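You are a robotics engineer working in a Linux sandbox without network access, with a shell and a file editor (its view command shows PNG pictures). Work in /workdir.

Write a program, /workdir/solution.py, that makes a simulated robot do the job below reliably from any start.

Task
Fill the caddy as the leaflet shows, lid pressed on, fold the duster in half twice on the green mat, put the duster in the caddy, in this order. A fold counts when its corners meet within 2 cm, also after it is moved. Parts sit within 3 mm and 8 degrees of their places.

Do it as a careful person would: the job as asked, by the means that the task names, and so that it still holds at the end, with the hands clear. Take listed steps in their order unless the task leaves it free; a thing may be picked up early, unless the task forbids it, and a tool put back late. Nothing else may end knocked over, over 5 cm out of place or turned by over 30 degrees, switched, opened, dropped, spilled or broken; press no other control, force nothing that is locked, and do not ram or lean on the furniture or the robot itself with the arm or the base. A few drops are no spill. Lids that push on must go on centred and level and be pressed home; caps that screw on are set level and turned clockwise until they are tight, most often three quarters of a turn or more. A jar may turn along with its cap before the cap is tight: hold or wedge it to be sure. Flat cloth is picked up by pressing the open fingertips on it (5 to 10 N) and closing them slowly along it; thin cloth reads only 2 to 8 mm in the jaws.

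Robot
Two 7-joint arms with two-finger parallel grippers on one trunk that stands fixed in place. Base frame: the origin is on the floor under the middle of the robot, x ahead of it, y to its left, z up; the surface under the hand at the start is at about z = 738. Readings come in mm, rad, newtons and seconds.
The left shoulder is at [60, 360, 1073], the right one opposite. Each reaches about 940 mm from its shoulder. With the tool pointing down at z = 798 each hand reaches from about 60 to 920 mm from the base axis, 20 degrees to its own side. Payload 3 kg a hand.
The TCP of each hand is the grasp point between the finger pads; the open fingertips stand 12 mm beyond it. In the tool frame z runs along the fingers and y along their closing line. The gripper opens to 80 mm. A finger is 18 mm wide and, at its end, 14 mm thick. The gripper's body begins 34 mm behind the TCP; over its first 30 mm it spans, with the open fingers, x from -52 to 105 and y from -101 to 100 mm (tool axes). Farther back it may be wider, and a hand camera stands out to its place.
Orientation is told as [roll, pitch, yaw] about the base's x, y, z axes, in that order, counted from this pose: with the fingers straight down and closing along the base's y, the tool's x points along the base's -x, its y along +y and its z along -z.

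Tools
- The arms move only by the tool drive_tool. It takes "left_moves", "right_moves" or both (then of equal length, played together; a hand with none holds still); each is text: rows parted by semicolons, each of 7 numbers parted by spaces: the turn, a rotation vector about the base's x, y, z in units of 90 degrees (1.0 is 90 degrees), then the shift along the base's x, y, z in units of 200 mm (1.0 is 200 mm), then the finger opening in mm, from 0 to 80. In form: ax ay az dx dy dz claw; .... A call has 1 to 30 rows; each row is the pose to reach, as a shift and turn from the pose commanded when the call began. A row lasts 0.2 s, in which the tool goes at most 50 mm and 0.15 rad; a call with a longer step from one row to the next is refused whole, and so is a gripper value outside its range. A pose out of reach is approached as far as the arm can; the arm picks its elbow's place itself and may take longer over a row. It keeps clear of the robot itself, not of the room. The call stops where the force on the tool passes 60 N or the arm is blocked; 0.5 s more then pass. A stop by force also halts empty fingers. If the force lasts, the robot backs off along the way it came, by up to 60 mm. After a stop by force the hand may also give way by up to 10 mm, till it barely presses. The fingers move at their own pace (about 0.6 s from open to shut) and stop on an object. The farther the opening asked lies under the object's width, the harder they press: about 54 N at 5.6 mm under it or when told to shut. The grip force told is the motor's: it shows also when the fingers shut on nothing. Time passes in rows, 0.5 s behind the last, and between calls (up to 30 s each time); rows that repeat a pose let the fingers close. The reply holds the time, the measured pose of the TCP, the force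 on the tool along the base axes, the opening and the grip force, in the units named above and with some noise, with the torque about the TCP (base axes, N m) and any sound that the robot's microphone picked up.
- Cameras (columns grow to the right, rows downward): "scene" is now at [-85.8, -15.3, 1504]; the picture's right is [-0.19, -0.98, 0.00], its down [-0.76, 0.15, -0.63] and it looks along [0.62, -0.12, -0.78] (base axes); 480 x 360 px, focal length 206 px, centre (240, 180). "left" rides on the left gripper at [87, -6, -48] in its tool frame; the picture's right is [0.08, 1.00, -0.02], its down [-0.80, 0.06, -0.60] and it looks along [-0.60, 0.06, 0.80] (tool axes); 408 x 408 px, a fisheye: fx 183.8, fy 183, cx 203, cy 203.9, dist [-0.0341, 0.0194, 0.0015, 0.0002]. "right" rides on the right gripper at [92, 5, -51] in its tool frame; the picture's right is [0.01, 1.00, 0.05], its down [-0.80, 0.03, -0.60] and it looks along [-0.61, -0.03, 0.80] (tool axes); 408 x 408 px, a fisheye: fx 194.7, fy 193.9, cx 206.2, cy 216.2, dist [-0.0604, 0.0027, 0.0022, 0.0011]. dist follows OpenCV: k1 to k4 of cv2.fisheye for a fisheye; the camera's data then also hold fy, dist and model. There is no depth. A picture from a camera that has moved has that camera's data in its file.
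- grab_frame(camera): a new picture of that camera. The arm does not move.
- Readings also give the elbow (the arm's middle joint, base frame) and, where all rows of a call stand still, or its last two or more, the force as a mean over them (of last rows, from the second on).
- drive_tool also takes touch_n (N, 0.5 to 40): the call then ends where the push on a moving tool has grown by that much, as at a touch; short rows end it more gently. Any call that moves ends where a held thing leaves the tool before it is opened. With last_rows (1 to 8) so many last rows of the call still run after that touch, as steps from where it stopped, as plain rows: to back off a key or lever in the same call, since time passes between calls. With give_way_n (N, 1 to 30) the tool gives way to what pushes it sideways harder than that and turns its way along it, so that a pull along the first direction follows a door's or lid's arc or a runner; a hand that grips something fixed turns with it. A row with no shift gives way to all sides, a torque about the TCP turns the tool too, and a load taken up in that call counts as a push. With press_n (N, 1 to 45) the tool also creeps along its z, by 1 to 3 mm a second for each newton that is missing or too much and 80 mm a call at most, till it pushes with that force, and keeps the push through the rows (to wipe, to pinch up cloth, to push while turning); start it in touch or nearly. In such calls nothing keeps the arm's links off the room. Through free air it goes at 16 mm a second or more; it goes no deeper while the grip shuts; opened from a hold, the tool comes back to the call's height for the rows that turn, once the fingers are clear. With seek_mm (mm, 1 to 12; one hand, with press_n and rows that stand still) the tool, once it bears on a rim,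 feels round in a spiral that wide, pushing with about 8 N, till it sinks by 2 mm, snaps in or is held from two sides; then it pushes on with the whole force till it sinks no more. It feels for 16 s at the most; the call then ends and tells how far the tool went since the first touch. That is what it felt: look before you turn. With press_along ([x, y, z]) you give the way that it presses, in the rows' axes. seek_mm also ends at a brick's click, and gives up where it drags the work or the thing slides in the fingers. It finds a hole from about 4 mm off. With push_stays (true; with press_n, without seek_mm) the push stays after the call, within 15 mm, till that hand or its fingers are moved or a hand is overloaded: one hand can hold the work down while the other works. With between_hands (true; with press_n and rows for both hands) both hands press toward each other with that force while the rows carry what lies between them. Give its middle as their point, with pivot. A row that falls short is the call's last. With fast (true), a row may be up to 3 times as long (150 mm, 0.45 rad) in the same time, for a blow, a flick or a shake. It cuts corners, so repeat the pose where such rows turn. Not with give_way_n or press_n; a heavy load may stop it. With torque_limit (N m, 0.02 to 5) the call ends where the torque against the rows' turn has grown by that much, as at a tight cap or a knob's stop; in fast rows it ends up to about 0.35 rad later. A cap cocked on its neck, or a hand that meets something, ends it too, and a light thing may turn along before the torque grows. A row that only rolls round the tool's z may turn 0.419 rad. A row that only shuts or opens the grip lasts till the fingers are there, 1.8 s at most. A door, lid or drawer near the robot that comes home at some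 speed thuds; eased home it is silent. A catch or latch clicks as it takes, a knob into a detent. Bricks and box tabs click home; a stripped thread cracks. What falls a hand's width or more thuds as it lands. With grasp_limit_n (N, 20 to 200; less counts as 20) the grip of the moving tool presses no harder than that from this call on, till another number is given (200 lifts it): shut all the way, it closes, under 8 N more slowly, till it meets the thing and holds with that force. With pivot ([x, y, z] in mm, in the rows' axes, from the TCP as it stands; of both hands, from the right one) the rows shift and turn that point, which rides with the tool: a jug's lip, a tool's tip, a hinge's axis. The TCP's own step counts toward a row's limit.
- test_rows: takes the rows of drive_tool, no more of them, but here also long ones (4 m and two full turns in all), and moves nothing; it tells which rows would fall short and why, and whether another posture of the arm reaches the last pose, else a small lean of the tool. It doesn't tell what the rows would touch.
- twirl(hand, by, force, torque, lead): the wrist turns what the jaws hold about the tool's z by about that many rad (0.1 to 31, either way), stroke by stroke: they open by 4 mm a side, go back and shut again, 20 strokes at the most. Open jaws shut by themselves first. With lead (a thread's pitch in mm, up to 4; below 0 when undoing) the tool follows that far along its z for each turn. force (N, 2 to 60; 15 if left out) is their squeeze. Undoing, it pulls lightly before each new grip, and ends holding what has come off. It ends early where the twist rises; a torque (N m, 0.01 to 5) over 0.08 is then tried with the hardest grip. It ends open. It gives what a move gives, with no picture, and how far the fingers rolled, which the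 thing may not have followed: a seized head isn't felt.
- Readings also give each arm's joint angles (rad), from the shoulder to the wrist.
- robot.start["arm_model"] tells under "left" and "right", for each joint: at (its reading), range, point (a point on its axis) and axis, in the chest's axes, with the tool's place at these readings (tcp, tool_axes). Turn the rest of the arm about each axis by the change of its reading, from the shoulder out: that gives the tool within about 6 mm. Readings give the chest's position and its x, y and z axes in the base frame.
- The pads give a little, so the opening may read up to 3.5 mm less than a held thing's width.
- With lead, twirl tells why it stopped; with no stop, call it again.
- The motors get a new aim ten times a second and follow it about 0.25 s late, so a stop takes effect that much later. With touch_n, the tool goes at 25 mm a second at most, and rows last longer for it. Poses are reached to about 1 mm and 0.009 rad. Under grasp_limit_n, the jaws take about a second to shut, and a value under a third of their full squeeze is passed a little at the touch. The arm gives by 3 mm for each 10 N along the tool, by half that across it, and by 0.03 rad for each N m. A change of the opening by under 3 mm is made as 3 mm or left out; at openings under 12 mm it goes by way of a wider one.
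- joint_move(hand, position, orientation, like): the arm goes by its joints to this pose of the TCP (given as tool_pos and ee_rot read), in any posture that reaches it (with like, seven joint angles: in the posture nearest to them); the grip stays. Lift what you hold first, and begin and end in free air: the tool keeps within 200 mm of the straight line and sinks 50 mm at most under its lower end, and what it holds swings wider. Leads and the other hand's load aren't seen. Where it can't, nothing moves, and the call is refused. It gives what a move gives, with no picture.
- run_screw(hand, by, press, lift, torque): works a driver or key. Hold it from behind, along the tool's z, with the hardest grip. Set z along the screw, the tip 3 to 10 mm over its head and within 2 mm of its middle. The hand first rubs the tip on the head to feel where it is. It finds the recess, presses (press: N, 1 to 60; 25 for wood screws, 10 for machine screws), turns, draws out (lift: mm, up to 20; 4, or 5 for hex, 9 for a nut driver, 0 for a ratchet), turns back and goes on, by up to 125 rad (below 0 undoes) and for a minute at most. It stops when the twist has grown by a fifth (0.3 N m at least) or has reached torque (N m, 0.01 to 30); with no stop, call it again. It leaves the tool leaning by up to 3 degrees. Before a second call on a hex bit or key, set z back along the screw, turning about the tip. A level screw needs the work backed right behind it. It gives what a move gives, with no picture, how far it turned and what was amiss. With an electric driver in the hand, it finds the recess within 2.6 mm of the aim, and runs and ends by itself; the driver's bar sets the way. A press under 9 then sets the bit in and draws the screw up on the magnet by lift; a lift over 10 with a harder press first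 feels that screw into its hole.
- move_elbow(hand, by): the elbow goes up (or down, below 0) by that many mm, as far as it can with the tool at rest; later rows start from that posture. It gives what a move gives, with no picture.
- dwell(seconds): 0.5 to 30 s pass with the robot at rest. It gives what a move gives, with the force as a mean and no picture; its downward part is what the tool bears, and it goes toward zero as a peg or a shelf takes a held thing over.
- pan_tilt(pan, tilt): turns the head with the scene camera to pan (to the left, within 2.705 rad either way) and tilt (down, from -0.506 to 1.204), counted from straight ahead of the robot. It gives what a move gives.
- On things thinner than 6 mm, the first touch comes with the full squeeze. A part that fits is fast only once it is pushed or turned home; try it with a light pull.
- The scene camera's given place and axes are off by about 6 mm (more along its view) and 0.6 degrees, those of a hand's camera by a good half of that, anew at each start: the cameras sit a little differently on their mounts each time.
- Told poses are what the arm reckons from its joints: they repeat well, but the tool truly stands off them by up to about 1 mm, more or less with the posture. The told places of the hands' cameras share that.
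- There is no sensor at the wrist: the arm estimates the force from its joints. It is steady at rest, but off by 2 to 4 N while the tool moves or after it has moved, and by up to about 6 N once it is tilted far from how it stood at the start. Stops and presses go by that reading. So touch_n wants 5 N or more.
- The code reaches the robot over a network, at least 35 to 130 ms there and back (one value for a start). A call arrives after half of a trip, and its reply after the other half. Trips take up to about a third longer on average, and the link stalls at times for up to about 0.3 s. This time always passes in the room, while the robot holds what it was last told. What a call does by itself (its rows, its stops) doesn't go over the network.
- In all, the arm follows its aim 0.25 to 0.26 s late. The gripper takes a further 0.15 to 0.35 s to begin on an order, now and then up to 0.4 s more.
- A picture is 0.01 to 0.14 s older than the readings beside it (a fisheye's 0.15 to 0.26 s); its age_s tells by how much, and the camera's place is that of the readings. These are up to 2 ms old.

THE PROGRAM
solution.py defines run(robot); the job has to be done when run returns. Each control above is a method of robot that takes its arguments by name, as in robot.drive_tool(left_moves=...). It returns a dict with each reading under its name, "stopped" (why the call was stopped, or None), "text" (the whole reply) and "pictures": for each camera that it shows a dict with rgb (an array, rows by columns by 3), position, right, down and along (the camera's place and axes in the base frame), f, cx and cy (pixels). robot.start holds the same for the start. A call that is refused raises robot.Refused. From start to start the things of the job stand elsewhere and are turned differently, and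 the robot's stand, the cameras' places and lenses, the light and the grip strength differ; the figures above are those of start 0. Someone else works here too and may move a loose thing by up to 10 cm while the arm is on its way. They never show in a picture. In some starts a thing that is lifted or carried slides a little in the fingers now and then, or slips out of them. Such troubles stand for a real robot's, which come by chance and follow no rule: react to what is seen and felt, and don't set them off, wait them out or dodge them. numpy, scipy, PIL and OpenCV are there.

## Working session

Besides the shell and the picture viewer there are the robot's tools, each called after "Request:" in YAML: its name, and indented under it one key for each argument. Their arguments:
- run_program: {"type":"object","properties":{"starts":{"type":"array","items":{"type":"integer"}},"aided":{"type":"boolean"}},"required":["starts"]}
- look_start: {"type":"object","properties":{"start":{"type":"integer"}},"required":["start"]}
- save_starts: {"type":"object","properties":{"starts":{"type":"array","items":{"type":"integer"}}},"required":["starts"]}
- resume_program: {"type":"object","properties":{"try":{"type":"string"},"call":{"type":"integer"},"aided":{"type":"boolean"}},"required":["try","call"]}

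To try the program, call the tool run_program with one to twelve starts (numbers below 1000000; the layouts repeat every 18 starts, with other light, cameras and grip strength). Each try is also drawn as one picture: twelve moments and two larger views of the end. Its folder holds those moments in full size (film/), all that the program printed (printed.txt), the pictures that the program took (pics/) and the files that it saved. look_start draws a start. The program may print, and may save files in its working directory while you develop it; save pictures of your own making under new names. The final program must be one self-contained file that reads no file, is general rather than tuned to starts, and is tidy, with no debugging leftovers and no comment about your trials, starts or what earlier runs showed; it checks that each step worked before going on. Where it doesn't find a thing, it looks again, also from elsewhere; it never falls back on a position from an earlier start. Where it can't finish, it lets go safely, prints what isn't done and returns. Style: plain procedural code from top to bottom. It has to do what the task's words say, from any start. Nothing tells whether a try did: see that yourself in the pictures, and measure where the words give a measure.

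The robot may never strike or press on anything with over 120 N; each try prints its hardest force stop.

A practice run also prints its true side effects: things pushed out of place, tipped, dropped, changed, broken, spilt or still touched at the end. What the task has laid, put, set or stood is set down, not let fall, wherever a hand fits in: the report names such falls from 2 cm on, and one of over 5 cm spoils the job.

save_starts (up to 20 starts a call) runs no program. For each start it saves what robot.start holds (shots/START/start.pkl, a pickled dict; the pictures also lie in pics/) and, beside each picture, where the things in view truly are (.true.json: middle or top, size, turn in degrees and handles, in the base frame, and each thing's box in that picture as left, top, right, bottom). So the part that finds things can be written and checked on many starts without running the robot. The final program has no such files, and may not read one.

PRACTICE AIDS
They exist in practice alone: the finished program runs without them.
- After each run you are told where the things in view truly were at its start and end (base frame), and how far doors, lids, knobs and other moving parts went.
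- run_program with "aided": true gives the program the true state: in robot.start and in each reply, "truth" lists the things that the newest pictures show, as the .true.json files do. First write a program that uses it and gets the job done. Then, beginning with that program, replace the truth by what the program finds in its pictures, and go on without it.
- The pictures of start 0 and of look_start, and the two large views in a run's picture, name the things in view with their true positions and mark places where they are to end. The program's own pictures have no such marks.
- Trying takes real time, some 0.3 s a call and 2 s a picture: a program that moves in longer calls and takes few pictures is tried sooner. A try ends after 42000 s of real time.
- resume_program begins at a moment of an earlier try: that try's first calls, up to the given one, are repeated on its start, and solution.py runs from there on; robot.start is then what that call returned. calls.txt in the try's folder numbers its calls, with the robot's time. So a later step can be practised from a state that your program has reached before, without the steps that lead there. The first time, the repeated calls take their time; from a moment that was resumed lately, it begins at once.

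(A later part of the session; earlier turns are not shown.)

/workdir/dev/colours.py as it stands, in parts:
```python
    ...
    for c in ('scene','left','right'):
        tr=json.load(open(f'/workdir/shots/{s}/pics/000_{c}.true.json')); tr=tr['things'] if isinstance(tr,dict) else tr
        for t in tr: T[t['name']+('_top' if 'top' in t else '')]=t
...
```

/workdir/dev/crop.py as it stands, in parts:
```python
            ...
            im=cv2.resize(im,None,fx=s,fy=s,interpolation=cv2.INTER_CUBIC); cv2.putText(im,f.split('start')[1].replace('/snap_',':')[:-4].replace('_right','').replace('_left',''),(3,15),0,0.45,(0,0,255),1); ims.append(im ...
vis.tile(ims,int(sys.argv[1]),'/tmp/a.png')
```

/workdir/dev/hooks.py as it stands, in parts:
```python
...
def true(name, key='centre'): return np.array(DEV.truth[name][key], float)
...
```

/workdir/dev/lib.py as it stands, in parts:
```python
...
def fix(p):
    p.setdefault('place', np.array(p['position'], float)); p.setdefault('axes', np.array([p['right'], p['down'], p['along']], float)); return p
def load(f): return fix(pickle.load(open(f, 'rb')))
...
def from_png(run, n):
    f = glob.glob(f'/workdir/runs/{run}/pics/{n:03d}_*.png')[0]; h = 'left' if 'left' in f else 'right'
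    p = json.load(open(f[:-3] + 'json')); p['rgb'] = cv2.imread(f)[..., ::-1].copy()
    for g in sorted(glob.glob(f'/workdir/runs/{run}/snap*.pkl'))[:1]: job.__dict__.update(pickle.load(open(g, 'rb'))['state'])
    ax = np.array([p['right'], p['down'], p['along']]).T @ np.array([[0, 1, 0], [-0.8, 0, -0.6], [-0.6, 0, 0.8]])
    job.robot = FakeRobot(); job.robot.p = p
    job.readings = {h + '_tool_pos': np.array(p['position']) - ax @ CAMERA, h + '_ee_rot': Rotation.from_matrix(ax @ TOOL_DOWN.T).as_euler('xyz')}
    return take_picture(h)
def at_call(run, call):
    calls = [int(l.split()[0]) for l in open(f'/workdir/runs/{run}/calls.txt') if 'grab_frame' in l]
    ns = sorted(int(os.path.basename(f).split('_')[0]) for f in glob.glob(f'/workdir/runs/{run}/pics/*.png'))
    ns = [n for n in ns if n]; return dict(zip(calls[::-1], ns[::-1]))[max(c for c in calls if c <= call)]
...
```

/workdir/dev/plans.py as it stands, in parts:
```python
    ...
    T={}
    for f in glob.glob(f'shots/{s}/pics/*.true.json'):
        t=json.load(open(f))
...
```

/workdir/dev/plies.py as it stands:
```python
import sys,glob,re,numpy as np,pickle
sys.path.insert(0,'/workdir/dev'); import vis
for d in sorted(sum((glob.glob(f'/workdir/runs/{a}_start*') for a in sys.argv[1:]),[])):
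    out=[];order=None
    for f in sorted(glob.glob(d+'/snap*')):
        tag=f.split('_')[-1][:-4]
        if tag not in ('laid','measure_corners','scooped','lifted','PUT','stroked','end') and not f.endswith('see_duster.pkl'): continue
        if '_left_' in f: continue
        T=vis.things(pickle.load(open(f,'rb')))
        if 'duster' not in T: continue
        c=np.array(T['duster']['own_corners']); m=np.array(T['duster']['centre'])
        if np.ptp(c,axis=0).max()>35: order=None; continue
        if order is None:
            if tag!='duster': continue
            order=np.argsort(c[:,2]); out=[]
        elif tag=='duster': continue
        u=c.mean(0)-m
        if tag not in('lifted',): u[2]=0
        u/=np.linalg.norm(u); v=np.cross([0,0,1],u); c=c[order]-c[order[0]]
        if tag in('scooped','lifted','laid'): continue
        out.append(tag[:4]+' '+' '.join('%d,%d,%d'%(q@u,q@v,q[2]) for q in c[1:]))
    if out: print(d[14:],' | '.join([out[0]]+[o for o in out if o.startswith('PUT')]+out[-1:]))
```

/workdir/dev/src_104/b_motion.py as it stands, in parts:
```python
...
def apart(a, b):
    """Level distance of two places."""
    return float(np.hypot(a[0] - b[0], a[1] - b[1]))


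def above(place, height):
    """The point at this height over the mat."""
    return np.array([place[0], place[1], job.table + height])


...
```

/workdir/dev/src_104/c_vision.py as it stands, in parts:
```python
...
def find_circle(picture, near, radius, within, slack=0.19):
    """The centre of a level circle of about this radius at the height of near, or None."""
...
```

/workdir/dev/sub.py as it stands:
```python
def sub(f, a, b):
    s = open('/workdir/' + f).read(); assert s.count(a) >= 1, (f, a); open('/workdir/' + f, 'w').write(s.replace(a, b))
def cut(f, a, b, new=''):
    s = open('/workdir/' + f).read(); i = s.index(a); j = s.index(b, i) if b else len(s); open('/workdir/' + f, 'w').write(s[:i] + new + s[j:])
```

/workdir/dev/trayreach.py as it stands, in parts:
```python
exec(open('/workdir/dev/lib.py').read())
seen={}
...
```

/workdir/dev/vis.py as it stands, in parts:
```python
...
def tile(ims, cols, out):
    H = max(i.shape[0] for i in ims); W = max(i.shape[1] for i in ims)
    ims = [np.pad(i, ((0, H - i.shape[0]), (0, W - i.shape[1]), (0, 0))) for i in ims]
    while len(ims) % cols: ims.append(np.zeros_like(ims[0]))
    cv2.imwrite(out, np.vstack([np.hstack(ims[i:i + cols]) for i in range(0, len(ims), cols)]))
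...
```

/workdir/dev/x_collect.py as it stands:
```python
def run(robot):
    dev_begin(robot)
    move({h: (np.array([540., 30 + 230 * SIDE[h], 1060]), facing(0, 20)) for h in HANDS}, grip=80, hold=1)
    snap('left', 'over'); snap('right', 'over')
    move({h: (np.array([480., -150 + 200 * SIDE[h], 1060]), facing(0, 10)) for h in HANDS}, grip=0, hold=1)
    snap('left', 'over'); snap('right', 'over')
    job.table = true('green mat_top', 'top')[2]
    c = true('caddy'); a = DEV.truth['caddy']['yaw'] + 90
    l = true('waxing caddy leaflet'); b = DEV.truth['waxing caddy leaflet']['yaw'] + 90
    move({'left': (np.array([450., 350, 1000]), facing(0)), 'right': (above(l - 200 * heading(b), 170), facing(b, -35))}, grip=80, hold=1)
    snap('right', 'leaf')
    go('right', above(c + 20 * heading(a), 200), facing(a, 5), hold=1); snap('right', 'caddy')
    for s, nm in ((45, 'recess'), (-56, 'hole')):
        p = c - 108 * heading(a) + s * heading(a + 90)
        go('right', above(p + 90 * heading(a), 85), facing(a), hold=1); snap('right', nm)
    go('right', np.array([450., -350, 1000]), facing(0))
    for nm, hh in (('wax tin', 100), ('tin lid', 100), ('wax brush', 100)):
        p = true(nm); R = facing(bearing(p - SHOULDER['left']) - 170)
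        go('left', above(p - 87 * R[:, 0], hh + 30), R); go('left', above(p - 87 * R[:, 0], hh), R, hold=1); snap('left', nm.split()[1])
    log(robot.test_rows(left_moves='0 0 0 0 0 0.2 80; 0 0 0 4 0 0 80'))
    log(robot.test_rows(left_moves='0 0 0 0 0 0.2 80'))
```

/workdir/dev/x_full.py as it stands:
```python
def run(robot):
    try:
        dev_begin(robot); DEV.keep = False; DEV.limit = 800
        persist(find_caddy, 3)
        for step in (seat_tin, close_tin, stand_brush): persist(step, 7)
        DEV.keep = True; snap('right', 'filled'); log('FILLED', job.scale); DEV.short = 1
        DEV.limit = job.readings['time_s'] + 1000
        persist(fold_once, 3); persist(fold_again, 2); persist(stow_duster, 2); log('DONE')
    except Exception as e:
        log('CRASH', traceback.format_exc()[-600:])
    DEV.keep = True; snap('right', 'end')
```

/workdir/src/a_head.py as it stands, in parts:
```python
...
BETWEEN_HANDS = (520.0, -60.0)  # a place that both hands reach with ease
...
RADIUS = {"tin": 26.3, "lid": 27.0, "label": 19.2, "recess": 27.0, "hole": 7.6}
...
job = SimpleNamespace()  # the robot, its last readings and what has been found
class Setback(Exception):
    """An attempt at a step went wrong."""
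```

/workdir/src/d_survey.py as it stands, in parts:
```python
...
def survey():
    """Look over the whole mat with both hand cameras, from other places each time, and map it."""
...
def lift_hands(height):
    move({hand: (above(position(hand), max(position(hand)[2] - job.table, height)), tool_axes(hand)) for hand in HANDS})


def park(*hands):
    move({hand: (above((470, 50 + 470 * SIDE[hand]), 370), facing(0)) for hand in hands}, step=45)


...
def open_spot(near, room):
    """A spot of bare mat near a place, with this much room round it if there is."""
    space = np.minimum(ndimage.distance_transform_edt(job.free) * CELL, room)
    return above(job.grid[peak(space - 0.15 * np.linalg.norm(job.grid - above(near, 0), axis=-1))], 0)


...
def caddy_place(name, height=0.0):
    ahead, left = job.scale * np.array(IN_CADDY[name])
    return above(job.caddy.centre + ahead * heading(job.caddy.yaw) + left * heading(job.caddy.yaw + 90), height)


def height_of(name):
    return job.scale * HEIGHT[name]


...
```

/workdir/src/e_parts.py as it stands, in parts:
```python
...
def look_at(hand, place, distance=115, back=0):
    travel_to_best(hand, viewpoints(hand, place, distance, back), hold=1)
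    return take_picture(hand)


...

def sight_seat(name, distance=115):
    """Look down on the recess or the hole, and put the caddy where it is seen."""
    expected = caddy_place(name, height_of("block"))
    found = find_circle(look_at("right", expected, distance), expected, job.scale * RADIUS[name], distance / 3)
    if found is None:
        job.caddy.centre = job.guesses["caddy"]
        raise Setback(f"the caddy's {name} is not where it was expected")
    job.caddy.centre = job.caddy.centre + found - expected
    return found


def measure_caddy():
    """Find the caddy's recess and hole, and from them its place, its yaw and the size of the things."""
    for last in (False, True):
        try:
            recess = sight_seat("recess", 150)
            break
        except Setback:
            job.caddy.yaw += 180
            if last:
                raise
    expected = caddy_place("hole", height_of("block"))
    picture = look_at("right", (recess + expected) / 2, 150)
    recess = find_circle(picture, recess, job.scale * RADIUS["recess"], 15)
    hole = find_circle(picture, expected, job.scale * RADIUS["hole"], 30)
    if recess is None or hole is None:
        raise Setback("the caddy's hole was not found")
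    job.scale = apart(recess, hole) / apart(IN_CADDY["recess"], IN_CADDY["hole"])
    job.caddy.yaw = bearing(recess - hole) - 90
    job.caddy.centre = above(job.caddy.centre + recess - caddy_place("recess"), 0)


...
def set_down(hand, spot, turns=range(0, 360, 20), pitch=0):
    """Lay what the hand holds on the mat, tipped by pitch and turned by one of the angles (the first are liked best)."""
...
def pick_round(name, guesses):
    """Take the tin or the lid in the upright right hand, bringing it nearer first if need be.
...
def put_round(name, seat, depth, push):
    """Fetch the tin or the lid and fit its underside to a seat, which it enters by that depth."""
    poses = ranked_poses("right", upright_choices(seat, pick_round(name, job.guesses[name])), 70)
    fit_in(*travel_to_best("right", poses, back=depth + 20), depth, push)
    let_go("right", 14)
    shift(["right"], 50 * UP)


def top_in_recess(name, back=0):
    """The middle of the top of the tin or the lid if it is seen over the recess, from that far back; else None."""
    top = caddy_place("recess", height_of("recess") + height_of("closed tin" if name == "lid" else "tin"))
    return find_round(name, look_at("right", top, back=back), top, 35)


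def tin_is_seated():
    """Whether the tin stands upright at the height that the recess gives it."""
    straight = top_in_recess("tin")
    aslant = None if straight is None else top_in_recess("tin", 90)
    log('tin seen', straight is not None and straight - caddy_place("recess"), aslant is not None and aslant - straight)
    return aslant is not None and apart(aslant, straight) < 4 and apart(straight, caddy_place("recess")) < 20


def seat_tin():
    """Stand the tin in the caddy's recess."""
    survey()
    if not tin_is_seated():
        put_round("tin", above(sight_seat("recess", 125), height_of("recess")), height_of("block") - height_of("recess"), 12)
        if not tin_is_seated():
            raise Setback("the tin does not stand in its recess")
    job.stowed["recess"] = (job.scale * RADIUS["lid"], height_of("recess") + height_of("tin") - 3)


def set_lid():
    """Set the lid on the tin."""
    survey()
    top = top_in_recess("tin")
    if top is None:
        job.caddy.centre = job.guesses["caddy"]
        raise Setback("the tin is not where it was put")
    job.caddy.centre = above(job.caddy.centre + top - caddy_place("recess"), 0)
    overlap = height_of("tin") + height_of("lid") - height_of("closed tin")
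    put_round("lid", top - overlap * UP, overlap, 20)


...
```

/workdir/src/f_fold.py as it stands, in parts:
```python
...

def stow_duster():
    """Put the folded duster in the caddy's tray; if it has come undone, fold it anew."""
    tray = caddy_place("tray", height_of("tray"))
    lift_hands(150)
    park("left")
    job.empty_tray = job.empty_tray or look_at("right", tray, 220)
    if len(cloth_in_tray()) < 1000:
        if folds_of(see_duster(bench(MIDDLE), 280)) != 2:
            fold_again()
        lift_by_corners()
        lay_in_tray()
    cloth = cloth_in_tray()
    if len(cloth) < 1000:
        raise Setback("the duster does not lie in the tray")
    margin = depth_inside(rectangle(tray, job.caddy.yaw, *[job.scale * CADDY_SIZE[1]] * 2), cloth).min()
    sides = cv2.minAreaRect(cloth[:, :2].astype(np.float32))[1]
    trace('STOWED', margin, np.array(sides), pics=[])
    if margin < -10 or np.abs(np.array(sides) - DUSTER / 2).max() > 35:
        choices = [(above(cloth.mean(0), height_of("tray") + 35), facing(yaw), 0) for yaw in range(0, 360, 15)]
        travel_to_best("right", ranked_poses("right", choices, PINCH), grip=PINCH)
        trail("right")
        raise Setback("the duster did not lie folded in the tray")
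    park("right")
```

```bash
cd /workdir && python - <<'E'
exec(open('dev/sub.py').read())
sub('src/f_fold.py','''def stow_duster():
    """Put the folded duster in the caddy's tray; if it has come undone, fold it anew."""
    tray = caddy_place("tray", height_of("tray"))
    lift_hands(150)
    park("left")
    job.empty_tray = job.empty_tray or look_at("right", tray, 220)
''','''def see_empty_tray():
    """Put the caddy where the closed tin in it is seen, and give a picture of its tray."""
    expected = caddy_place("recess", height_of("recess") + height_of("closed tin"))
    follow_caddy(expected, find_circle(look_at("right", expected, 190), expected, job.scale * RADIUS["label"], 45))
    return look_at("right", caddy_place("tray", height_of("tray")), 220)


def stow_duster():
    """Put the folded duster in the caddy's tray; if it has come undone, fold it anew."""
    lift_hands(150)
    park("left")
    job.empty_tray = job.empty_tray or see_empty_tray()
    tray = caddy_place("tray", height_of("tray"))
''')
f='src/e_parts.py'
cut(f,'def sight_seat(','def measure_caddy','''def follow_caddy(expected, found):
    """Put the caddy where a point of it was found, and give that point; if it was not, search the mat for the caddy."""
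    if found is None:
        survey()
        job.caddy.centre = job.guesses["caddy"]
        raise Setback("the caddy is not where it was expected")
    job.caddy.centre = above(job.caddy.centre + found - expected, 0)
    return found


def sight_seat(name, distance=115):
    """Look down on the recess or the hole; give its middle."""
    expected = caddy_place(name, height_of("block"))
    return follow_caddy(expected, find_circle(look_at("right", expected, distance), expected, job.scale * RADIUS[name], distance / 3))


''')
sub(f,'''    top = top_in_recess("tin")
    if top is None:
        job.caddy.centre = job.guesses["caddy"]
        raise Setback("the tin is not where it was put")
    job.caddy.centre = above(job.caddy.centre + top - caddy_place("recess"), 0)
''','''    top = follow_caddy(caddy_place("recess"), top_in_recess("tin"))
''')
E
dev/build.sh dev/x_full.py
cat > /tmp/t.py <<'E'
exec(open('dev/lib.py').read())
ims=[]
for s in sorted(map(int,os.listdir('shots'))):
    if s<100: continue
    best=None
    for f in glob.glob(f'shots/{s}/pics/*.true.json')+glob.glob(f'shots/{s}/*.true.json'):
        j=json.load(open(f)); j=j['things'] if isinstance(j,dict) else j
        for t in j:
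            if t['name']=='waxing caddy leaflet':
                b=[v for k,v in t.items() if 'box' in k][0]; a=(b[2]-b[0])*(b[3]-b[1])
                if best is None or a>best[0]: best=(a,b,f)
    if not best: continue
    b=np.clip(best[1],0,None).astype(int); im=cv2.imread(best[2].replace('.true.json','.png'))[b[1]:b[3],b[0]:b[2]]
    if 'scene' not in best[2]: im=im[::-1,::-1]
    ims.append(cv2.resize(im,(170,125),interpolation=cv2.INTER_AREA))
vis.tile(ims,10,'/tmp/a.png')
E
python /tmp/t.py
```

```text
(no output)
```

View /tmp/a.png

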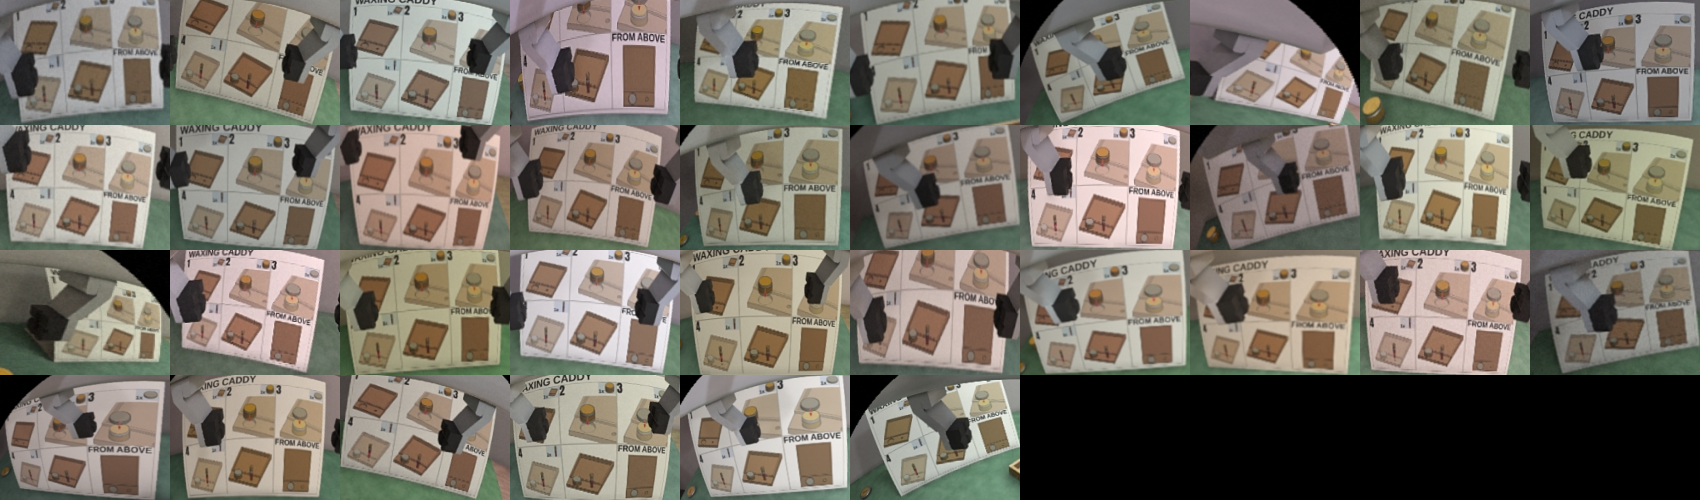

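```bash
cd /workdir && python - <<'E'
exec(open('dev/sub.py').read())
sub('src/e_parts.py','''    if not tin_is_seated():
        put_round(''','''    if not tin_is_seated():
        if apart(job.guesses["tin"][0], caddy_place("recess")) < 45:
            pick_round("tin", job.guesses["tin"])
            set_down("right", open_spot(BETWEEN_HANDS, 110))
            survey()
        put_round(''')
E
dev/build.sh dev/x_full.py; sed -n '/^def seat_tin/,/^def set_lid/p' src/e_parts.py
```

```text
def seat_tin():
    """Stand the tin in the caddy's recess."""
    survey()
    if not tin_is_seated():
        if apart(job.guesses["tin"][0], caddy_place("recess")) < 45:
            pick_round("tin", job.guesses["tin"])
            set_down("right", open_spot(BETWEEN_HANDS, 110))
            survey()
        put_round("tin", above(sight_seat("recess", 125), height_of("recess")), height_of("block") - height_of("recess"), 12)
        if not tin_is_seated():
            raise Setback("the tin does not stand in its recess")
    job.stowed["recess"] = (job.scale * RADIUS["lid"], height_of("recess") + height_of("tin") - 3)


def set_lid():
```

Request:
run_program:
  starts: [167,178,179,181,182,183,185,186,187,188,189,195]
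  aided: true

```text
start 167: the program ran to its end; ended at 682 s after 517 calls; force stops 0; side effects: none; picture: runs/111_start167/film.png
truly, at the start (base frame, mm): wax tin middle [673.0, 106.0, 755.0], turned 174.0 degrees; wax brush middle [559.0, 245.0, 743.0], turned -154.0 degrees; tin lid middle [783.0, 326.0, 740.0], turned 39.0 degrees; duster middle [474.0, 113.0, 750.0], its own corners [[538.0, 211.0, 735.0], [567.0, 152.0, 756.0], [413.0, 39.0, 735.0], [387.0, 166.0, 735.0]], 26% lying open; green mat top [782.0, 21.0, 734.0], turned -56.0 degrees; caddy top [898.0, -287.0, 740.0], turned -54.0 degrees
truly, at the end (base frame, mm): wax tin middle [750.0, -340.0, 767.0], turned 165.0 degrees; wax brush middle [559.0, 245.0, 743.0], turned -154.0 degrees; tin lid middle [783.0, 326.0, 740.0], turned 39.0 degrees; duster middle [474.0, 113.0, 750.0], its own corners [[538.0, 211.0, 735.0], [567.0, 152.0, 756.0], [413.0, 39.0, 735.0], [387.0, 166.0, 735.0]], 26% lying open; green mat top [782.0, 21.0, 734.0], turned -56.0 degrees; caddy top [899.0, -288.0, 740.0], turned -53.0 degrees; caddy middle [869.0, -311.0, 749.0], turned -53.0 degrees; ladder rung middle [914.0, -537.0, 833.0], turned -56.0 degrees; ladder rung middle [960.0, -505.0, 833.0], turned -56.0 degrees; ladder rung middle [1007.0, -474.0, 833.0], turned -56.0 degrees; rung stand middle [960.0, -505.0, 748.0], turned 34.0 degrees

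start 178: the program ran to its end; ended at 638 s after 518 calls; force stops 0; side effects: none; picture: runs/111_start178/film.png
truly, at the start (base frame, mm): wax tin middle [648.0, -63.0, 757.0], turned 142.0 degrees; wax brush middle [678.0, 169.0, 746.0], turned 164.0 degrees; tin lid middle [698.0, 20.0, 742.0], turned 146.0 degrees; duster middle [543.0, 117.0, 754.0], its own corners [[642.0, 167.0, 738.0], [638.0, 95.0, 751.0], [471.0, 103.0, 737.0], [520.0, 213.0, 737.0]], 24% lying open; green mat top [698.0, -147.0, 736.0], turned -97.0 degrees; caddy top [574.0, -455.0, 742.0], turned -106.0 degrees; caddy middle [538.0, -444.0, 752.0], turned -106.0 degrees; waxing caddy leaflet middle [910.0, -160.0, 861.0], turned -97.0 degrees
truly, at the end (base frame, mm): wax tin middle [442.0, -369.0, 769.0], turned 120.0 degrees; wax brush middle [678.0, 169.0, 746.0], turned 164.0 degrees; tin lid middle [698.0, 20.0, 742.0], turned 146.0 degrees; duster middle [543.0, 117.0, 754.0], its own corners [[642.0, 167.0, 738.0], [638.0, 95.0, 751.0], [471.0, 103.0, 737.0], [520.0, 213.0, 737.0]], 24% lying open; green mat top [698.0, -147.0, 736.0], turned -97.0 degrees; caddy top [575.0, -455.0, 742.0], turned -106.0 degrees; caddy middle [538.0, -445.0, 752.0], turned -106.0 degrees; ladder rung middle [439.0, -681.0, 835.0], turned -85.0 degrees; ladder rung middle [495.0, -675.0, 835.0], turned -85.0 degrees; ladder rung middle [383.0, -686.0, 835.0], turned -85.0 degrees; rung stand middle [439.0, -681.0, 750.0], turned 5.0 degrees

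start 179: the program ran to its end; ended at 642 s after 565 calls; force stops 0; side effects: none; picture: runs/111_start179/film.png
truly, at the start (base frame, mm): wax tin middle [659.0, 151.0, 763.0], turned -3.0 degrees; wax brush middle [672.0, 280.0, 753.0], turned 13.0 degrees; tin lid middle [737.0, 314.0, 749.0], turned -15.0 degrees; duster middle [529.0, 208.0, 762.0], its own corners [[579.0, 246.0, 745.0], [627.0, 206.0, 759.0], [450.0, 179.0, 745.0], [446.0, 217.0, 745.0]], 24% lying open; green mat top [760.0, -25.0, 744.0], turned -85.0 degrees; caddy top [681.0, -349.0, 750.0], turned -101.0 degrees; caddy middle [647.0, -343.0, 758.0], turned -101.0 degrees
truly, at the end (base frame, mm): wax tin middle [555.0, -282.0, 774.0], turned 27.0 degrees; wax brush middle [672.0, 280.0, 753.0], turned 14.0 degrees; tin lid middle [737.0, 314.0, 749.0], turned -15.0 degrees; duster middle [529.0, 208.0, 762.0], its own corners [[579.0, 246.0, 745.0], [627.0, 206.0, 759.0], [450.0, 179.0, 745.0], [446.0, 217.0, 745.0]], 24% lying open; green mat top [760.0, -25.0, 744.0], turned -85.0 degrees; caddy top [680.0, -349.0, 750.0], turned -101.0 degrees; caddy middle [647.0, -343.0, 758.0], turned -101.0 degrees; ladder rung middle [598.0, -575.0, 843.0], turned -85.0 degrees; ladder rung middle [654.0, -571.0, 843.0], turned -85.0 degrees; ladder rung middle [709.0, -566.0, 843.0], turned -85.0 degrees; rung stand middle [654.0, -571.0, 758.0], turned 5.0 degrees

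start 181: the program ran to its end; ended at 610 s after 521 calls; force stops 0; side effects: none; picture: runs/111_start181/film.png
truly, at the start (base frame, mm): wax tin middle [677.0, 107.0, 757.0], turned 119.0 degrees; wax brush middle [596.0, 255.0, 746.0], turned 179.0 degrees; tin lid middle [503.0, 366.0, 743.0], turned -170.0 degrees; duster middle [439.0, 126.0, 755.0], its own corners [[479.0, 187.0, 738.0], [534.0, 129.0, 741.0], [382.0, 115.0, 738.0], [344.0, 155.0, 738.0]], 24% lying open; green mat top [699.0, -45.0, 737.0], turned -82.0 degrees; caddy top [637.0, -374.0, 743.0], turned -86.0 degrees; caddy middle [603.0, -376.0, 752.0], turned -86.0 degrees; waxing caddy leaflet middle [896.0, 37.0, 864.0], turned -72.0 degrees
truly, at the end (base frame, mm): wax tin middle [495.0, -341.0, 768.0], turned 161.0 degrees; wax brush middle [596.0, 255.0, 746.0], turned 179.0 degrees; tin lid middle [503.0, 366.0, 743.0], turned -170.0 degrees; duster middle [439.0, 126.0, 755.0], its own corners [[479.0, 187.0, 738.0], [534.0, 129.0, 741.0], [382.0, 115.0, 738.0], [344.0, 155.0, 738.0]], 24% lying open; green mat top [699.0, -45.0, 737.0], turned -82.0 degrees; caddy top [638.0, -374.0, 743.0], turned -86.0 degrees; caddy middle [603.0, -376.0, 752.0], turned -86.0 degrees; ladder rung middle [571.0, -604.0, 840.0], turned -82.0 degrees; ladder rung middle [629.0, -596.0, 840.0], turned -82.0 degrees; ladder rung middle [686.0, -587.0, 840.0], turned -82.0 degrees; rung stand middle [629.0, -596.0, 752.0], turned 8.0 degrees

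start 182: the program ran to its end; ended at 521 s after 414 calls; force stops 0; side effects: none; picture: runs/111_start182/film.png
truly, at the start (base frame, mm): wax tin middle [842.0, 411.0, 758.0], turned -158.0 degrees; wax brush middle [590.0, 329.0, 747.0], turned -174.0 degrees; tin lid middle [625.0, 64.0, 744.0], turned 73.0 degrees; duster middle [459.0, 223.0, 757.0], its own corners [[517.0, 317.0, 741.0], [543.0, 257.0, 745.0], [449.0, 238.0, 789.0], [349.0, 249.0, 739.0]], 22% lying open; green mat top [725.0, 42.0, 738.0], turned -75.0 degrees; caddy top [698.0, -294.0, 744.0], turned -78.0 degrees; caddy middle [664.0, -301.0, 753.0], turned -78.0 degrees; ladder rung middle [659.0, -528.0, 842.0], turned -75.0 degrees; ladder rung middle [716.0, -513.0, 842.0], turned -75.0 degrees; ladder rung middle [773.0, -498.0, 842.0], turned -75.0 degrees; rung stand middle [716.0, -513.0, 753.0], turned 15.0 degrees
truly, at the end (base frame, mm): wax tin middle [553.0, -282.0, 769.0], turned -55.0 degrees; wax brush middle [590.0, 329.0, 747.0], turned -174.0 degrees; tin lid middle [625.0, 64.0, 744.0], turned 73.0 degrees; duster middle [459.0, 223.0, 757.0], its own corners [[517.0, 317.0, 741.0], [543.0, 257.0, 745.0], [449.0, 238.0, 789.0], [349.0, 249.0, 739.0]], 22% lying open; green mat top [725.0, 42.0, 738.0], turned -75.0 degrees; caddy top [699.0, -294.0, 744.0], turned -78.0 degrees; caddy middle [665.0, -301.0, 753.0], turned -78.0 degrees; ladder rung middle [659.0, -528.0, 842.0], turned -75.0 degrees; ladder rung middle [716.0, -513.0, 842.0], turned -75.0 degrees; ladder rung middle [773.0, -498.0, 842.0], turned -75.0 degrees; rung stand middle [716.0, -513.0, 753.0], turned 15.0 degrees

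start 183: the program ran to its end; ended at 338 s after 263 calls; force stops 0; side effects: none; picture: runs/111_start183/film.png
truly, at the start (base frame, mm): wax tin middle [849.0, 59.0, 763.0], turned 62.0 degrees; wax brush middle [763.0, 132.0, 752.0], turned 160.0 degrees; tin lid middle [697.0, -116.0, 748.0], turned 44.0 degrees; duster middle [610.0, 118.0, 758.0], its own corners [[712.0, 151.0, 743.0], [697.0, 80.0, 765.0], [496.0, 85.0, 743.0], [575.0, 209.0, 743.0]], 26% lying open; green mat top [758.0, -185.0, 742.0], turned -101.0 degrees; caddy top [640.0, -460.0, 748.0], turned -103.0 degrees; caddy middle [603.0, -451.0, 758.0], turned -103.0 degrees; waxing caddy leaflet middle [939.0, -279.0, 884.0], turned -98.0 degrees; ladder rung middle [561.0, -687.0, 847.0], turned -72.0 degrees; ladder rung middle [448.0, -668.0, 839.0], turned -101.0 degrees
truly, at the end (base frame, mm): wax tin middle [918.0, 105.0, 763.0], turned 62.0 degrees; wax brush middle [763.0, 132.0, 752.0], turned 160.0 degrees; tin lid middle [697.0, -116.0, 748.0], turned 44.0 degrees; duster middle [610.0, 118.0, 758.0], its own corners [[712.0, 151.0, 743.0], [697.0, 80.0, 765.0], [496.0, 85.0, 743.0], [575.0, 209.0, 743.0]], 26% lying open; green mat top [758.0, -185.0, 742.0], turned -101.0 degrees; caddy top [640.0, -460.0, 748.0], turned -103.0 degrees; ladder rung middle [448.0, -668.0, 839.0], turned -101.0 degrees; caddy middle [603.0, -451.0, 758.0], turned -103.0 degrees; ladder rung middle [561.0, -687.0, 847.0], turned -72.0 degrees; ladder rung middle [504.0, -706.0, 847.0], turned -72.0 degrees; waxing caddy leaflet middle [939.0, -279.0, 884.0], turned -98.0 degrees

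start 185: the program ran to its end; ended at 662 s after 522 calls; force stops 0; side effects: none; picture: runs/111_start185/film.png
truly, at the start (base frame, mm): wax tin middle [673.0, 106.0, 755.0], turned 174.0 degrees; wax brush middle [559.0, 245.0, 743.0], turned -154.0 degrees; tin lid middle [783.0, 326.0, 740.0], turned 39.0 degrees; duster middle [474.0, 114.0, 750.0], its own corners [[538.0, 211.0, 735.0], [567.0, 152.0, 756.0], [413.0, 39.0, 735.0], [387.0, 166.0, 735.0]], 26% lying open; green mat top [782.0, 21.0, 734.0], turned -56.0 degrees; caddy top [898.0, -287.0, 740.0], turned -54.0 degrees
truly, at the end (base frame, mm): wax tin middle [749.0, -342.0, 767.0], turned 149.0 degrees; wax brush middle [559.0, 245.0, 743.0], turned -154.0 degrees; tin lid middle [783.0, 326.0, 740.0], turned 39.0 degrees; duster middle [474.0, 114.0, 750.0], its own corners [[538.0, 211.0, 735.0], [567.0, 152.0, 756.0], [413.0, 39.0, 735.0], [387.0, 166.0, 735.0]], 26% lying open; green mat top [782.0, 21.0, 734.0], turned -56.0 degrees; caddy top [896.0, -288.0, 740.0], turned -53.0 degrees; caddy middle [867.0, -311.0, 749.0], turned -53.0 degrees; ladder rung middle [914.0, -537.0, 833.0], turned -56.0 degrees; ladder rung middle [960.0, -505.0, 833.0], turned -56.0 degrees; ladder rung middle [1007.0, -473.0, 833.0], turned -56.0 degrees; rung stand middle [960.0, -505.0, 748.0], turned 34.0 degrees

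start 186: the program ran to its end; ended at 588 s after 470 calls; force stops 0; side effects: none; picture: runs/111_start186/film.png
truly, at the start (base frame, mm): wax tin middle [706.0, 62.0, 757.0], turned -147.0 degrees; wax brush middle [740.0, 178.0, 746.0], turned 3.0 degrees; tin lid middle [887.0, 116.0, 742.0], turned -8.0 degrees; duster middle [587.0, 98.0, 753.0], its own corners [[691.0, 126.0, 737.0], [692.0, 27.0, 737.0], [520.0, 129.0, 760.0], [506.0, 218.0, 739.0]], 31% lying open; green mat top [771.0, -138.0, 736.0], turned -96.0 degrees; caddy top [646.0, -425.0, 743.0], turned -79.0 degrees; caddy middle [611.0, -432.0, 752.0], turned -79.0 degrees
truly, at the end (base frame, mm): wax tin middle [476.0, -12.0, 757.0], turned -149.0 degrees; wax brush middle [740.0, 178.0, 746.0], turned 3.0 degrees; tin lid middle [887.0, 116.0, 742.0], turned -8.0 degrees; duster middle [588.0, 97.0, 752.0], its own corners [[704.0, 125.0, 737.0], [695.0, 29.0, 737.0], [514.0, 126.0, 766.0], [506.0, 218.0, 740.0]], 31% lying open; green mat top [771.0, -138.0, 736.0], turned -96.0 degrees; caddy top [647.0, -427.0, 743.0], turned -79.0 degrees; caddy middle [612.0, -434.0, 752.0], turned -79.0 degrees; waxing caddy leaflet middle [921.0, -266.0, 868.0], turned -94.0 degrees

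start 187: the program ran to its end; ended at 664 s after 561 calls; force stops 0; side effects: none; picture: runs/111_start187/film.png
truly, at the start (base frame, mm): wax tin middle [528.0, 79.0, 754.0], turned 141.0 degrees; wax brush middle [574.0, 293.0, 744.0], turned 172.0 degrees; tin lid middle [811.0, 321.0, 740.0], turned 24.0 degrees; duster middle [414.0, 208.0, 752.0], its own corners [[457.0, 262.0, 736.0], [508.0, 205.0, 748.0], [330.0, 180.0, 736.0], [374.0, 290.0, 736.0]], 22% lying open; green mat top [635.0, -18.0, 735.0], turned -89.0 degrees; caddy top [571.0, -303.0, 741.0], turned -83.0 degrees; caddy middle [536.0, -307.0, 749.0], turned -83.0 degrees
truly, at the end (base frame, mm): wax tin middle [425.0, -280.0, 766.0], turned 120.0 degrees; wax brush middle [574.0, 293.0, 744.0], turned 172.0 degrees; tin lid middle [811.0, 321.0, 740.0], turned 24.0 degrees; duster middle [414.0, 208.0, 752.0], its own corners [[457.0, 262.0, 736.0], [508.0, 205.0, 748.0], [330.0, 180.0, 736.0], [374.0, 290.0, 736.0]], 22% lying open; green mat top [635.0, -18.0, 735.0], turned -89.0 degrees; caddy top [571.0, -304.0, 741.0], turned -82.0 degrees; caddy middle [536.0, -309.0, 749.0], turned -82.0 degrees; ladder rung middle [432.0, -555.0, 838.0], turned -89.0 degrees; ladder rung middle [490.0, -554.0, 838.0], turned -89.0 degrees; ladder rung middle [548.0, -553.0, 838.0], turned -89.0 degrees; rung stand middle [490.0, -554.0, 749.0], turned 1.0 degrees

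start 188: the program ran to its end; ended at 676 s after 569 calls; force stops 0; side effects: none; picture: runs/111_start188/film.png
truly, at the start (base frame, mm): wax tin middle [735.0, 284.0, 755.0], turned 65.0 degrees; wax brush middle [624.0, 268.0, 745.0], turned 8.0 degrees; tin lid middle [856.0, 320.0, 741.0], turned 71.0 degrees; duster middle [484.0, 256.0, 754.0], its own corners [[562.0, 300.0, 736.0], [580.0, 221.0, 747.0], [412.0, 252.0, 737.0], [437.0, 340.0, 737.0]], 23% lying open; green mat top [684.0, -43.0, 735.0], turned -90.0 degrees; caddy top [596.0, -329.0, 741.0], turned -98.0 degrees; waxing caddy leaflet middle [902.0, -58.0, 858.0], turned -89.0 degrees; caddy middle [560.0, -324.0, 750.0], turned -98.0 degrees
truly, at the end (base frame, mm): wax tin middle [458.0, -269.0, 767.0], turned 51.0 degrees; wax brush middle [624.0, 268.0, 745.0], turned 8.0 degrees; tin lid middle [856.0, 320.0, 741.0], turned 71.0 degrees; duster middle [484.0, 256.0, 754.0], its own corners [[562.0, 300.0, 736.0], [580.0, 221.0, 747.0], [412.0, 252.0, 737.0], [437.0, 340.0, 737.0]], 23% lying open; green mat top [684.0, -43.0, 735.0], turned -90.0 degrees; caddy top [595.0, -331.0, 741.0], turned -97.0 degrees; caddy middle [559.0, -326.0, 750.0], turned -97.0 degrees; ladder rung middle [470.0, -577.0, 841.0], turned -90.0 degrees; ladder rung middle [530.0, -577.0, 841.0], turned -90.0 degrees; ladder rung middle [589.0, -578.0, 841.0], turned -90.0 degrees; rung stand middle [530.0, -577.0, 750.0], turned 0.0 degrees

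start 189: the program ran to its end; ended at 646 s after 527 calls; force stops 0; side effects: none; picture: runs/111_start189/film.png
truly, at the start (base frame, mm): wax tin middle [799.0, 218.0, 771.0], turned 64.0 degrees; wax brush middle [712.0, 328.0, 761.0], turned 12.0 degrees; tin lid middle [919.0, 406.0, 757.0], turned 69.0 degrees; duster middle [577.0, 325.0, 770.0], its own corners [[663.0, 383.0, 753.0], [667.0, 296.0, 763.0], [507.0, 305.0, 753.0], [541.0, 417.0, 753.0]], 24% lying open; green mat top [793.0, 21.0, 752.0], turned -86.0 degrees; caddy top [739.0, -258.0, 758.0], turned -78.0 degrees; caddy middle [706.0, -266.0, 766.0], turned -78.0 degrees
truly, at the end (base frame, mm): wax tin middle [595.0, -256.0, 782.0], turned 152.0 degrees; wax brush middle [712.0, 328.0, 761.0], turned 13.0 degrees; tin lid middle [919.0, 406.0, 757.0], turned 69.0 degrees; duster middle [577.0, 325.0, 770.0], its own corners [[663.0, 383.0, 753.0], [667.0, 296.0, 763.0], [507.0, 305.0, 753.0], [541.0, 417.0, 753.0]], 24% lying open; green mat top [793.0, 21.0, 752.0], turned -86.0 degrees; caddy top [738.0, -264.0, 758.0], turned -76.0 degrees; caddy middle [705.0, -272.0, 766.0], turned -76.0 degrees; ladder rung middle [614.0, -526.0, 863.0], turned -86.0 degrees; ladder rung middle [677.0, -522.0, 863.0], turned -86.0 degrees; ladder rung middle [739.0, -518.0, 863.0], turned -86.0 degrees; rung stand middle [677.0, -522.0, 768.0], turned 4.0 degrees

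start 195: the program ran to its end; ended at 633 s after 519 calls; force stops 0; side effects: none; picture: runs/111_start195/film.png
truly, at the start (base frame, mm): wax tin middle [682.0, 60.0, 761.0], turned 41.0 degrees; wax brush middle [565.0, 227.0, 750.0], turned -157.0 degrees; tin lid middle [772.0, 384.0, 746.0], turned -57.0 degrees; duster middle [459.0, 109.0, 756.0], its own corners [[508.0, 204.0, 742.0], [549.0, 133.0, 751.0], [396.0, 77.0, 742.0], [348.0, 111.0, 742.0]], 25% lying open; green mat top [781.0, -5.0, 741.0], turned -58.0 degrees; caddy top [856.0, -287.0, 747.0], turned -41.0 degrees; caddy middle [832.0, -314.0, 756.0], turned -41.0 degrees; ladder rung middle [888.0, -570.0, 850.0], turned -58.0 degrees; waxing caddy leaflet middle [938.0, 57.0, 865.0], turned -58.0 degrees
truly, at the end (base frame, mm): wax tin middle [730.0, -372.0, 773.0], turned -82.0 degrees; wax brush middle [565.0, 227.0, 750.0], turned -157.0 degrees; tin lid middle [772.0, 384.0, 746.0], turned -57.0 degrees; duster middle [459.0, 109.0, 756.0], its own corners [[508.0, 204.0, 742.0], [549.0, 133.0, 751.0], [396.0, 77.0, 742.0], [348.0, 111.0, 742.0]], 25% lying open; green mat top [781.0, -5.0, 741.0], turned -58.0 degrees; caddy top [858.0, -289.0, 747.0], turned -40.0 degrees; caddy middle [835.0, -317.0, 756.0], turned -40.0 degrees; ladder rung middle [888.0, -570.0, 850.0], turned -58.0 degrees; ladder rung middle [941.0, -537.0, 850.0], turned -58.0 degrees; ladder rung middle [993.0, -504.0, 850.0], turned -58.0 degrees; rung stand middle [941.0, -537.0, 756.0], turned 32.0 degrees
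```

```bash
cd /workdir && python dev/summ.py 111 | cut -c1-700; python dev/plies.py 111
```

```text
167: <SETBACK@102 seat_tin the tin does not stand in its recess> <SETBACK@178 seat_tin the tin does not stand in its recess> <SETBACK@254 seat_tin the tin does not stand in its recess> <SETBACK@315 seat_tin the fingers met something on their way down> <SETBACK@361 seat_tin the tin does not stand in its recess> <SETBACK@437 seat_tin the tin does not stand in its recess> <SETBACK@512 seat_tin the tin does not stand in its recess> CRASH
178: <SETBACK@92 seat_tin the tin does not stand in its recess> <SETBACK@171 seat_tin the tin does not stand in its recess> <SETBACK@247 seat_tin the tin does not stand in its recess> <SETBACK@313 seat_tin the tin was not found> <SETBACK@359 seat_tin the tin does not stand in its recess> <SETBACK@438 seat_tin the tin does not stand in its recess> <SETBACK@513 seat_tin the tin does not stand in its recess> CRASH
179: <SETBACK@101 seat_tin the tin does not stand in its recess> <SETBACK@177 seat_tin the tin does not stand in its recess> <SETBACK@253 seat_tin the tin does not stand in its recess> <SETBACK@329 seat_tin the tin does not stand in its recess> <SETBACK@405 seat_tin the tin does not stand in its recess> <SETBACK@484 seat_tin the tin does not stand in its recess> <SETBACK@560 seat_tin the tin does not stand in its recess> CRASH
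181: <SETBACK@102 seat_tin the tin does not stand in its recess> <SETBACK@178 seat_tin the tin does not stand in its recess> <SETBACK@240 seat_tin the fingers do not hold the part> <SETBACK@285 seat_tin the tin does not stand in its recess> <SETBACK@361 seat_tin the tin does not stand in its recess> <SETBACK@440 seat_tin the tin does not stand in its recess> <SETBACK@516 seat_tin the tin does not stand in its recess> CRASH
182: <STOP@77 arrive<travel<travel_to_best stopped in row 4 (left hand): t> <SETBACK@77 seat_tin stopped in row 4 (left hand): the held thing left t> <SETBACK@140 seat_tin the tin does not stand in its recess> <SETBACK@219 seat_tin the tin does not stand in its recess> <STOP@253 arrive<travel<travel_to_best stopped in row 12 (right hand):> <SETBACK@253 seat_tin stopped in row 12 (right hand): the held thing left> <SETBACK@299 seat_tin the tin does not stand in its recess> <STOP@363 arrive<travel<travel_to_best stopped in row 7 (right hand): > <SETBACK@363 seat_tin stopped in row 7 (right hand): the held thing left > <SETBACK@409 seat_tin the tin does not stand in its recess> CRASH
183: <SETBACK@75 seat_tin the fingers do not hold the part> <SETBACK@104 seat_tin a place is out of the left hand's reach> <SETBACK@136 seat_tin a place is out of the left hand's reach> <SETBACK@165 seat_tin a place is out of the left hand's reach> <SETBACK@197 seat_tin a place is out of the left hand's reach> <SETBACK@226 seat_tin a place is out of the left hand's reach> <SETBACK@258 seat_tin a place is out of the left hand's reach> CRASH
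185: <SETBACK@102 seat_tin the tin does not stand in its recess> <STOP@166 arrive<travel<travel_to_best stopped in row 12 (right hand):> <SETBACK@166 seat_tin stopped in row 12 (right hand): the held thing left> <SETBACK@212 seat_tin the tin does not stand in its recess> <SETBACK@288 seat_tin the tin does not stand in its recess> <STOP@356 work_fingers<fit_in<put_round stopped in row 3 (right hand):> <SETBACK@365 seat_tin the tin does not stand in its recess> <SETBACK@442 seat_tin the tin does not stand in its recess> <SETBACK@517 seat_tin the tin does not stand in its recess> CRASH
186: <SETBACK@101 seat_tin the tin does not stand in its recess> <SETBACK@177 seat_tin the tin does not stand in its recess> <STOP@211 arrive<travel<travel_to_best stopped in row 7 (right hand): > <SETBACK@211 seat_tin stopped in row 7 (right hand): the held thing left > <STOP@248 arrive<travel<travel_to_best stopped in row 6 (right hand): > <SETBACK@248 seat_tin stopped in row 6 (right hand): the held thing left > <SETBACK@324 seat_tin the tin does not stand in its recess> <SETBACK@400 seat_tin the tin does not stand in its recess> <SETBACK@465 seat_tin the fingers do not hold the part> CRASH
187: <SETBACK@98 seat_tin the tin does not stand in its recess> <SETBACK@173 seat_tin the tin does not stand in its recess> <SETBACK@249 seat_tin the tin does not stand in its recess> <SETBACK@325 seat_tin the tin does not stand in its recess> <SETBACK@404 seat_tin the tin does not stand in its recess> <SETBACK@480 seat_tin the tin does not stand in its recess> <SETBACK@556 seat_tin the tin does not stand in its recess> CRASH
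188: <SETBACK@104 seat_tin the tin does not stand in its recess> <SETBACK@179 seat_tin the tin does not stand in its recess> <SETBACK@255 seat_tin the tin does not stand in its recess> <SETBACK@334 seat_tin the tin does not stand in its recess> <SETBACK@409 seat_tin the tin does not stand in its recess> <SETBACK@485 seat_tin the tin does not stand in its recess> <SETBACK@564 seat_tin the tin does not stand in its recess> CRASH
189: <SETBACK@91 seat_tin the fingers do not hold the part> <SETBACK@139 seat_tin the tin does not stand in its recess> <SETBACK@215 seat_tin the tin does not stand in its recess> <SETBACK@291 seat_tin the tin does not stand in its recess> <SETBACK@367 seat_tin the tin does not stand in its recess> <SETBACK@447 seat_tin the tin does not stand in its recess> <SETBACK@522 seat_tin the tin does not stand in its recess> CRASH
195: <SETBACK@102 seat_tin the tin does not stand in its recess> <SETBACK@164 seat_tin the fingers do not hold the part> <SETBACK@210 seat_tin the tin does not stand in its recess> <SETBACK@286 seat_tin the tin does not stand in its recess> <SETBACK@362 seat_tin the tin does not stand in its recess> <SETBACK@438 seat_tin the tin does not stand in its recess> <SETBACK@514 seat_tin the tin does not stand in its recess> CRASH
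```

```bash
cd /workdir && for s in 167 178 179 181 187 188; do grep -h "tin seen \[" runs/111_start$s/log.txt | head -2 | cut -d' ' -f5- | tr '\n' ' '; done; cat > /tmp/t.py <<'E'
exec(open('dev/lib.py').read())
ims=[]
for run,calls in (('111_start167',(102,)),('111_start178',(92,)),('111_start179',(101,)),('111_start183',(100,))):
    for c in calls:
        n=at_call(run,c); f=glob.glob(f'runs/{run}/pics/{n:03d}_*.png')[0]; im=cv2.imread(f)[::-1,::-1].copy(); cv2.putText(im,f'{run[-3:]}:{c}',(3,15),0,0.5,(0,0,255),1); ims.append(im); print(json.load(open(f[:-3]+'json'))['position'])
n=at_call('111_start183',104); ims[-1]=cv2.imread(glob.glob(f'runs/111_start183/pics/{n:03d}_*.png')[0])[::-1,::-1].copy()
vis.tile(ims,4,'/tmp/a.png')
E
python /tmp/t.py; sed -n '98,105p' runs/111_start183/calls.txt | tr '\n' ';'
```

```text
[-0.3,0.1,53.7] False [0.1,0.4,53.7] False [1.5,-0.8,54.1] False [1.4,-0.4,54.1] False [-0.3,1.1,48.9] False [-0.8,1.1,48.9] False [1.1,1.2,50.] False [1.3,0.8,50.] False [0.7,0.4,50.9] False [0.7,0.3,50.9] False [1.5,-0.7,51.3] False [1.5,-0.5,51.3] False [703.9, -416.6, 902.4]
[353.6, -370.6, 908.7]
[467.0, -277.4, 911.4]
[499.0, -378.3, 888.9]
98 119.7 s drive_tool;99 119.8 s grab_frame;100 122.0 s drive_tool;101 122.0 s test_rows;102 128.6 s drive_tool;103 129.6 s drive_tool;104 129.6 s grab_frame;105 130.7 s drive_tool;
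```

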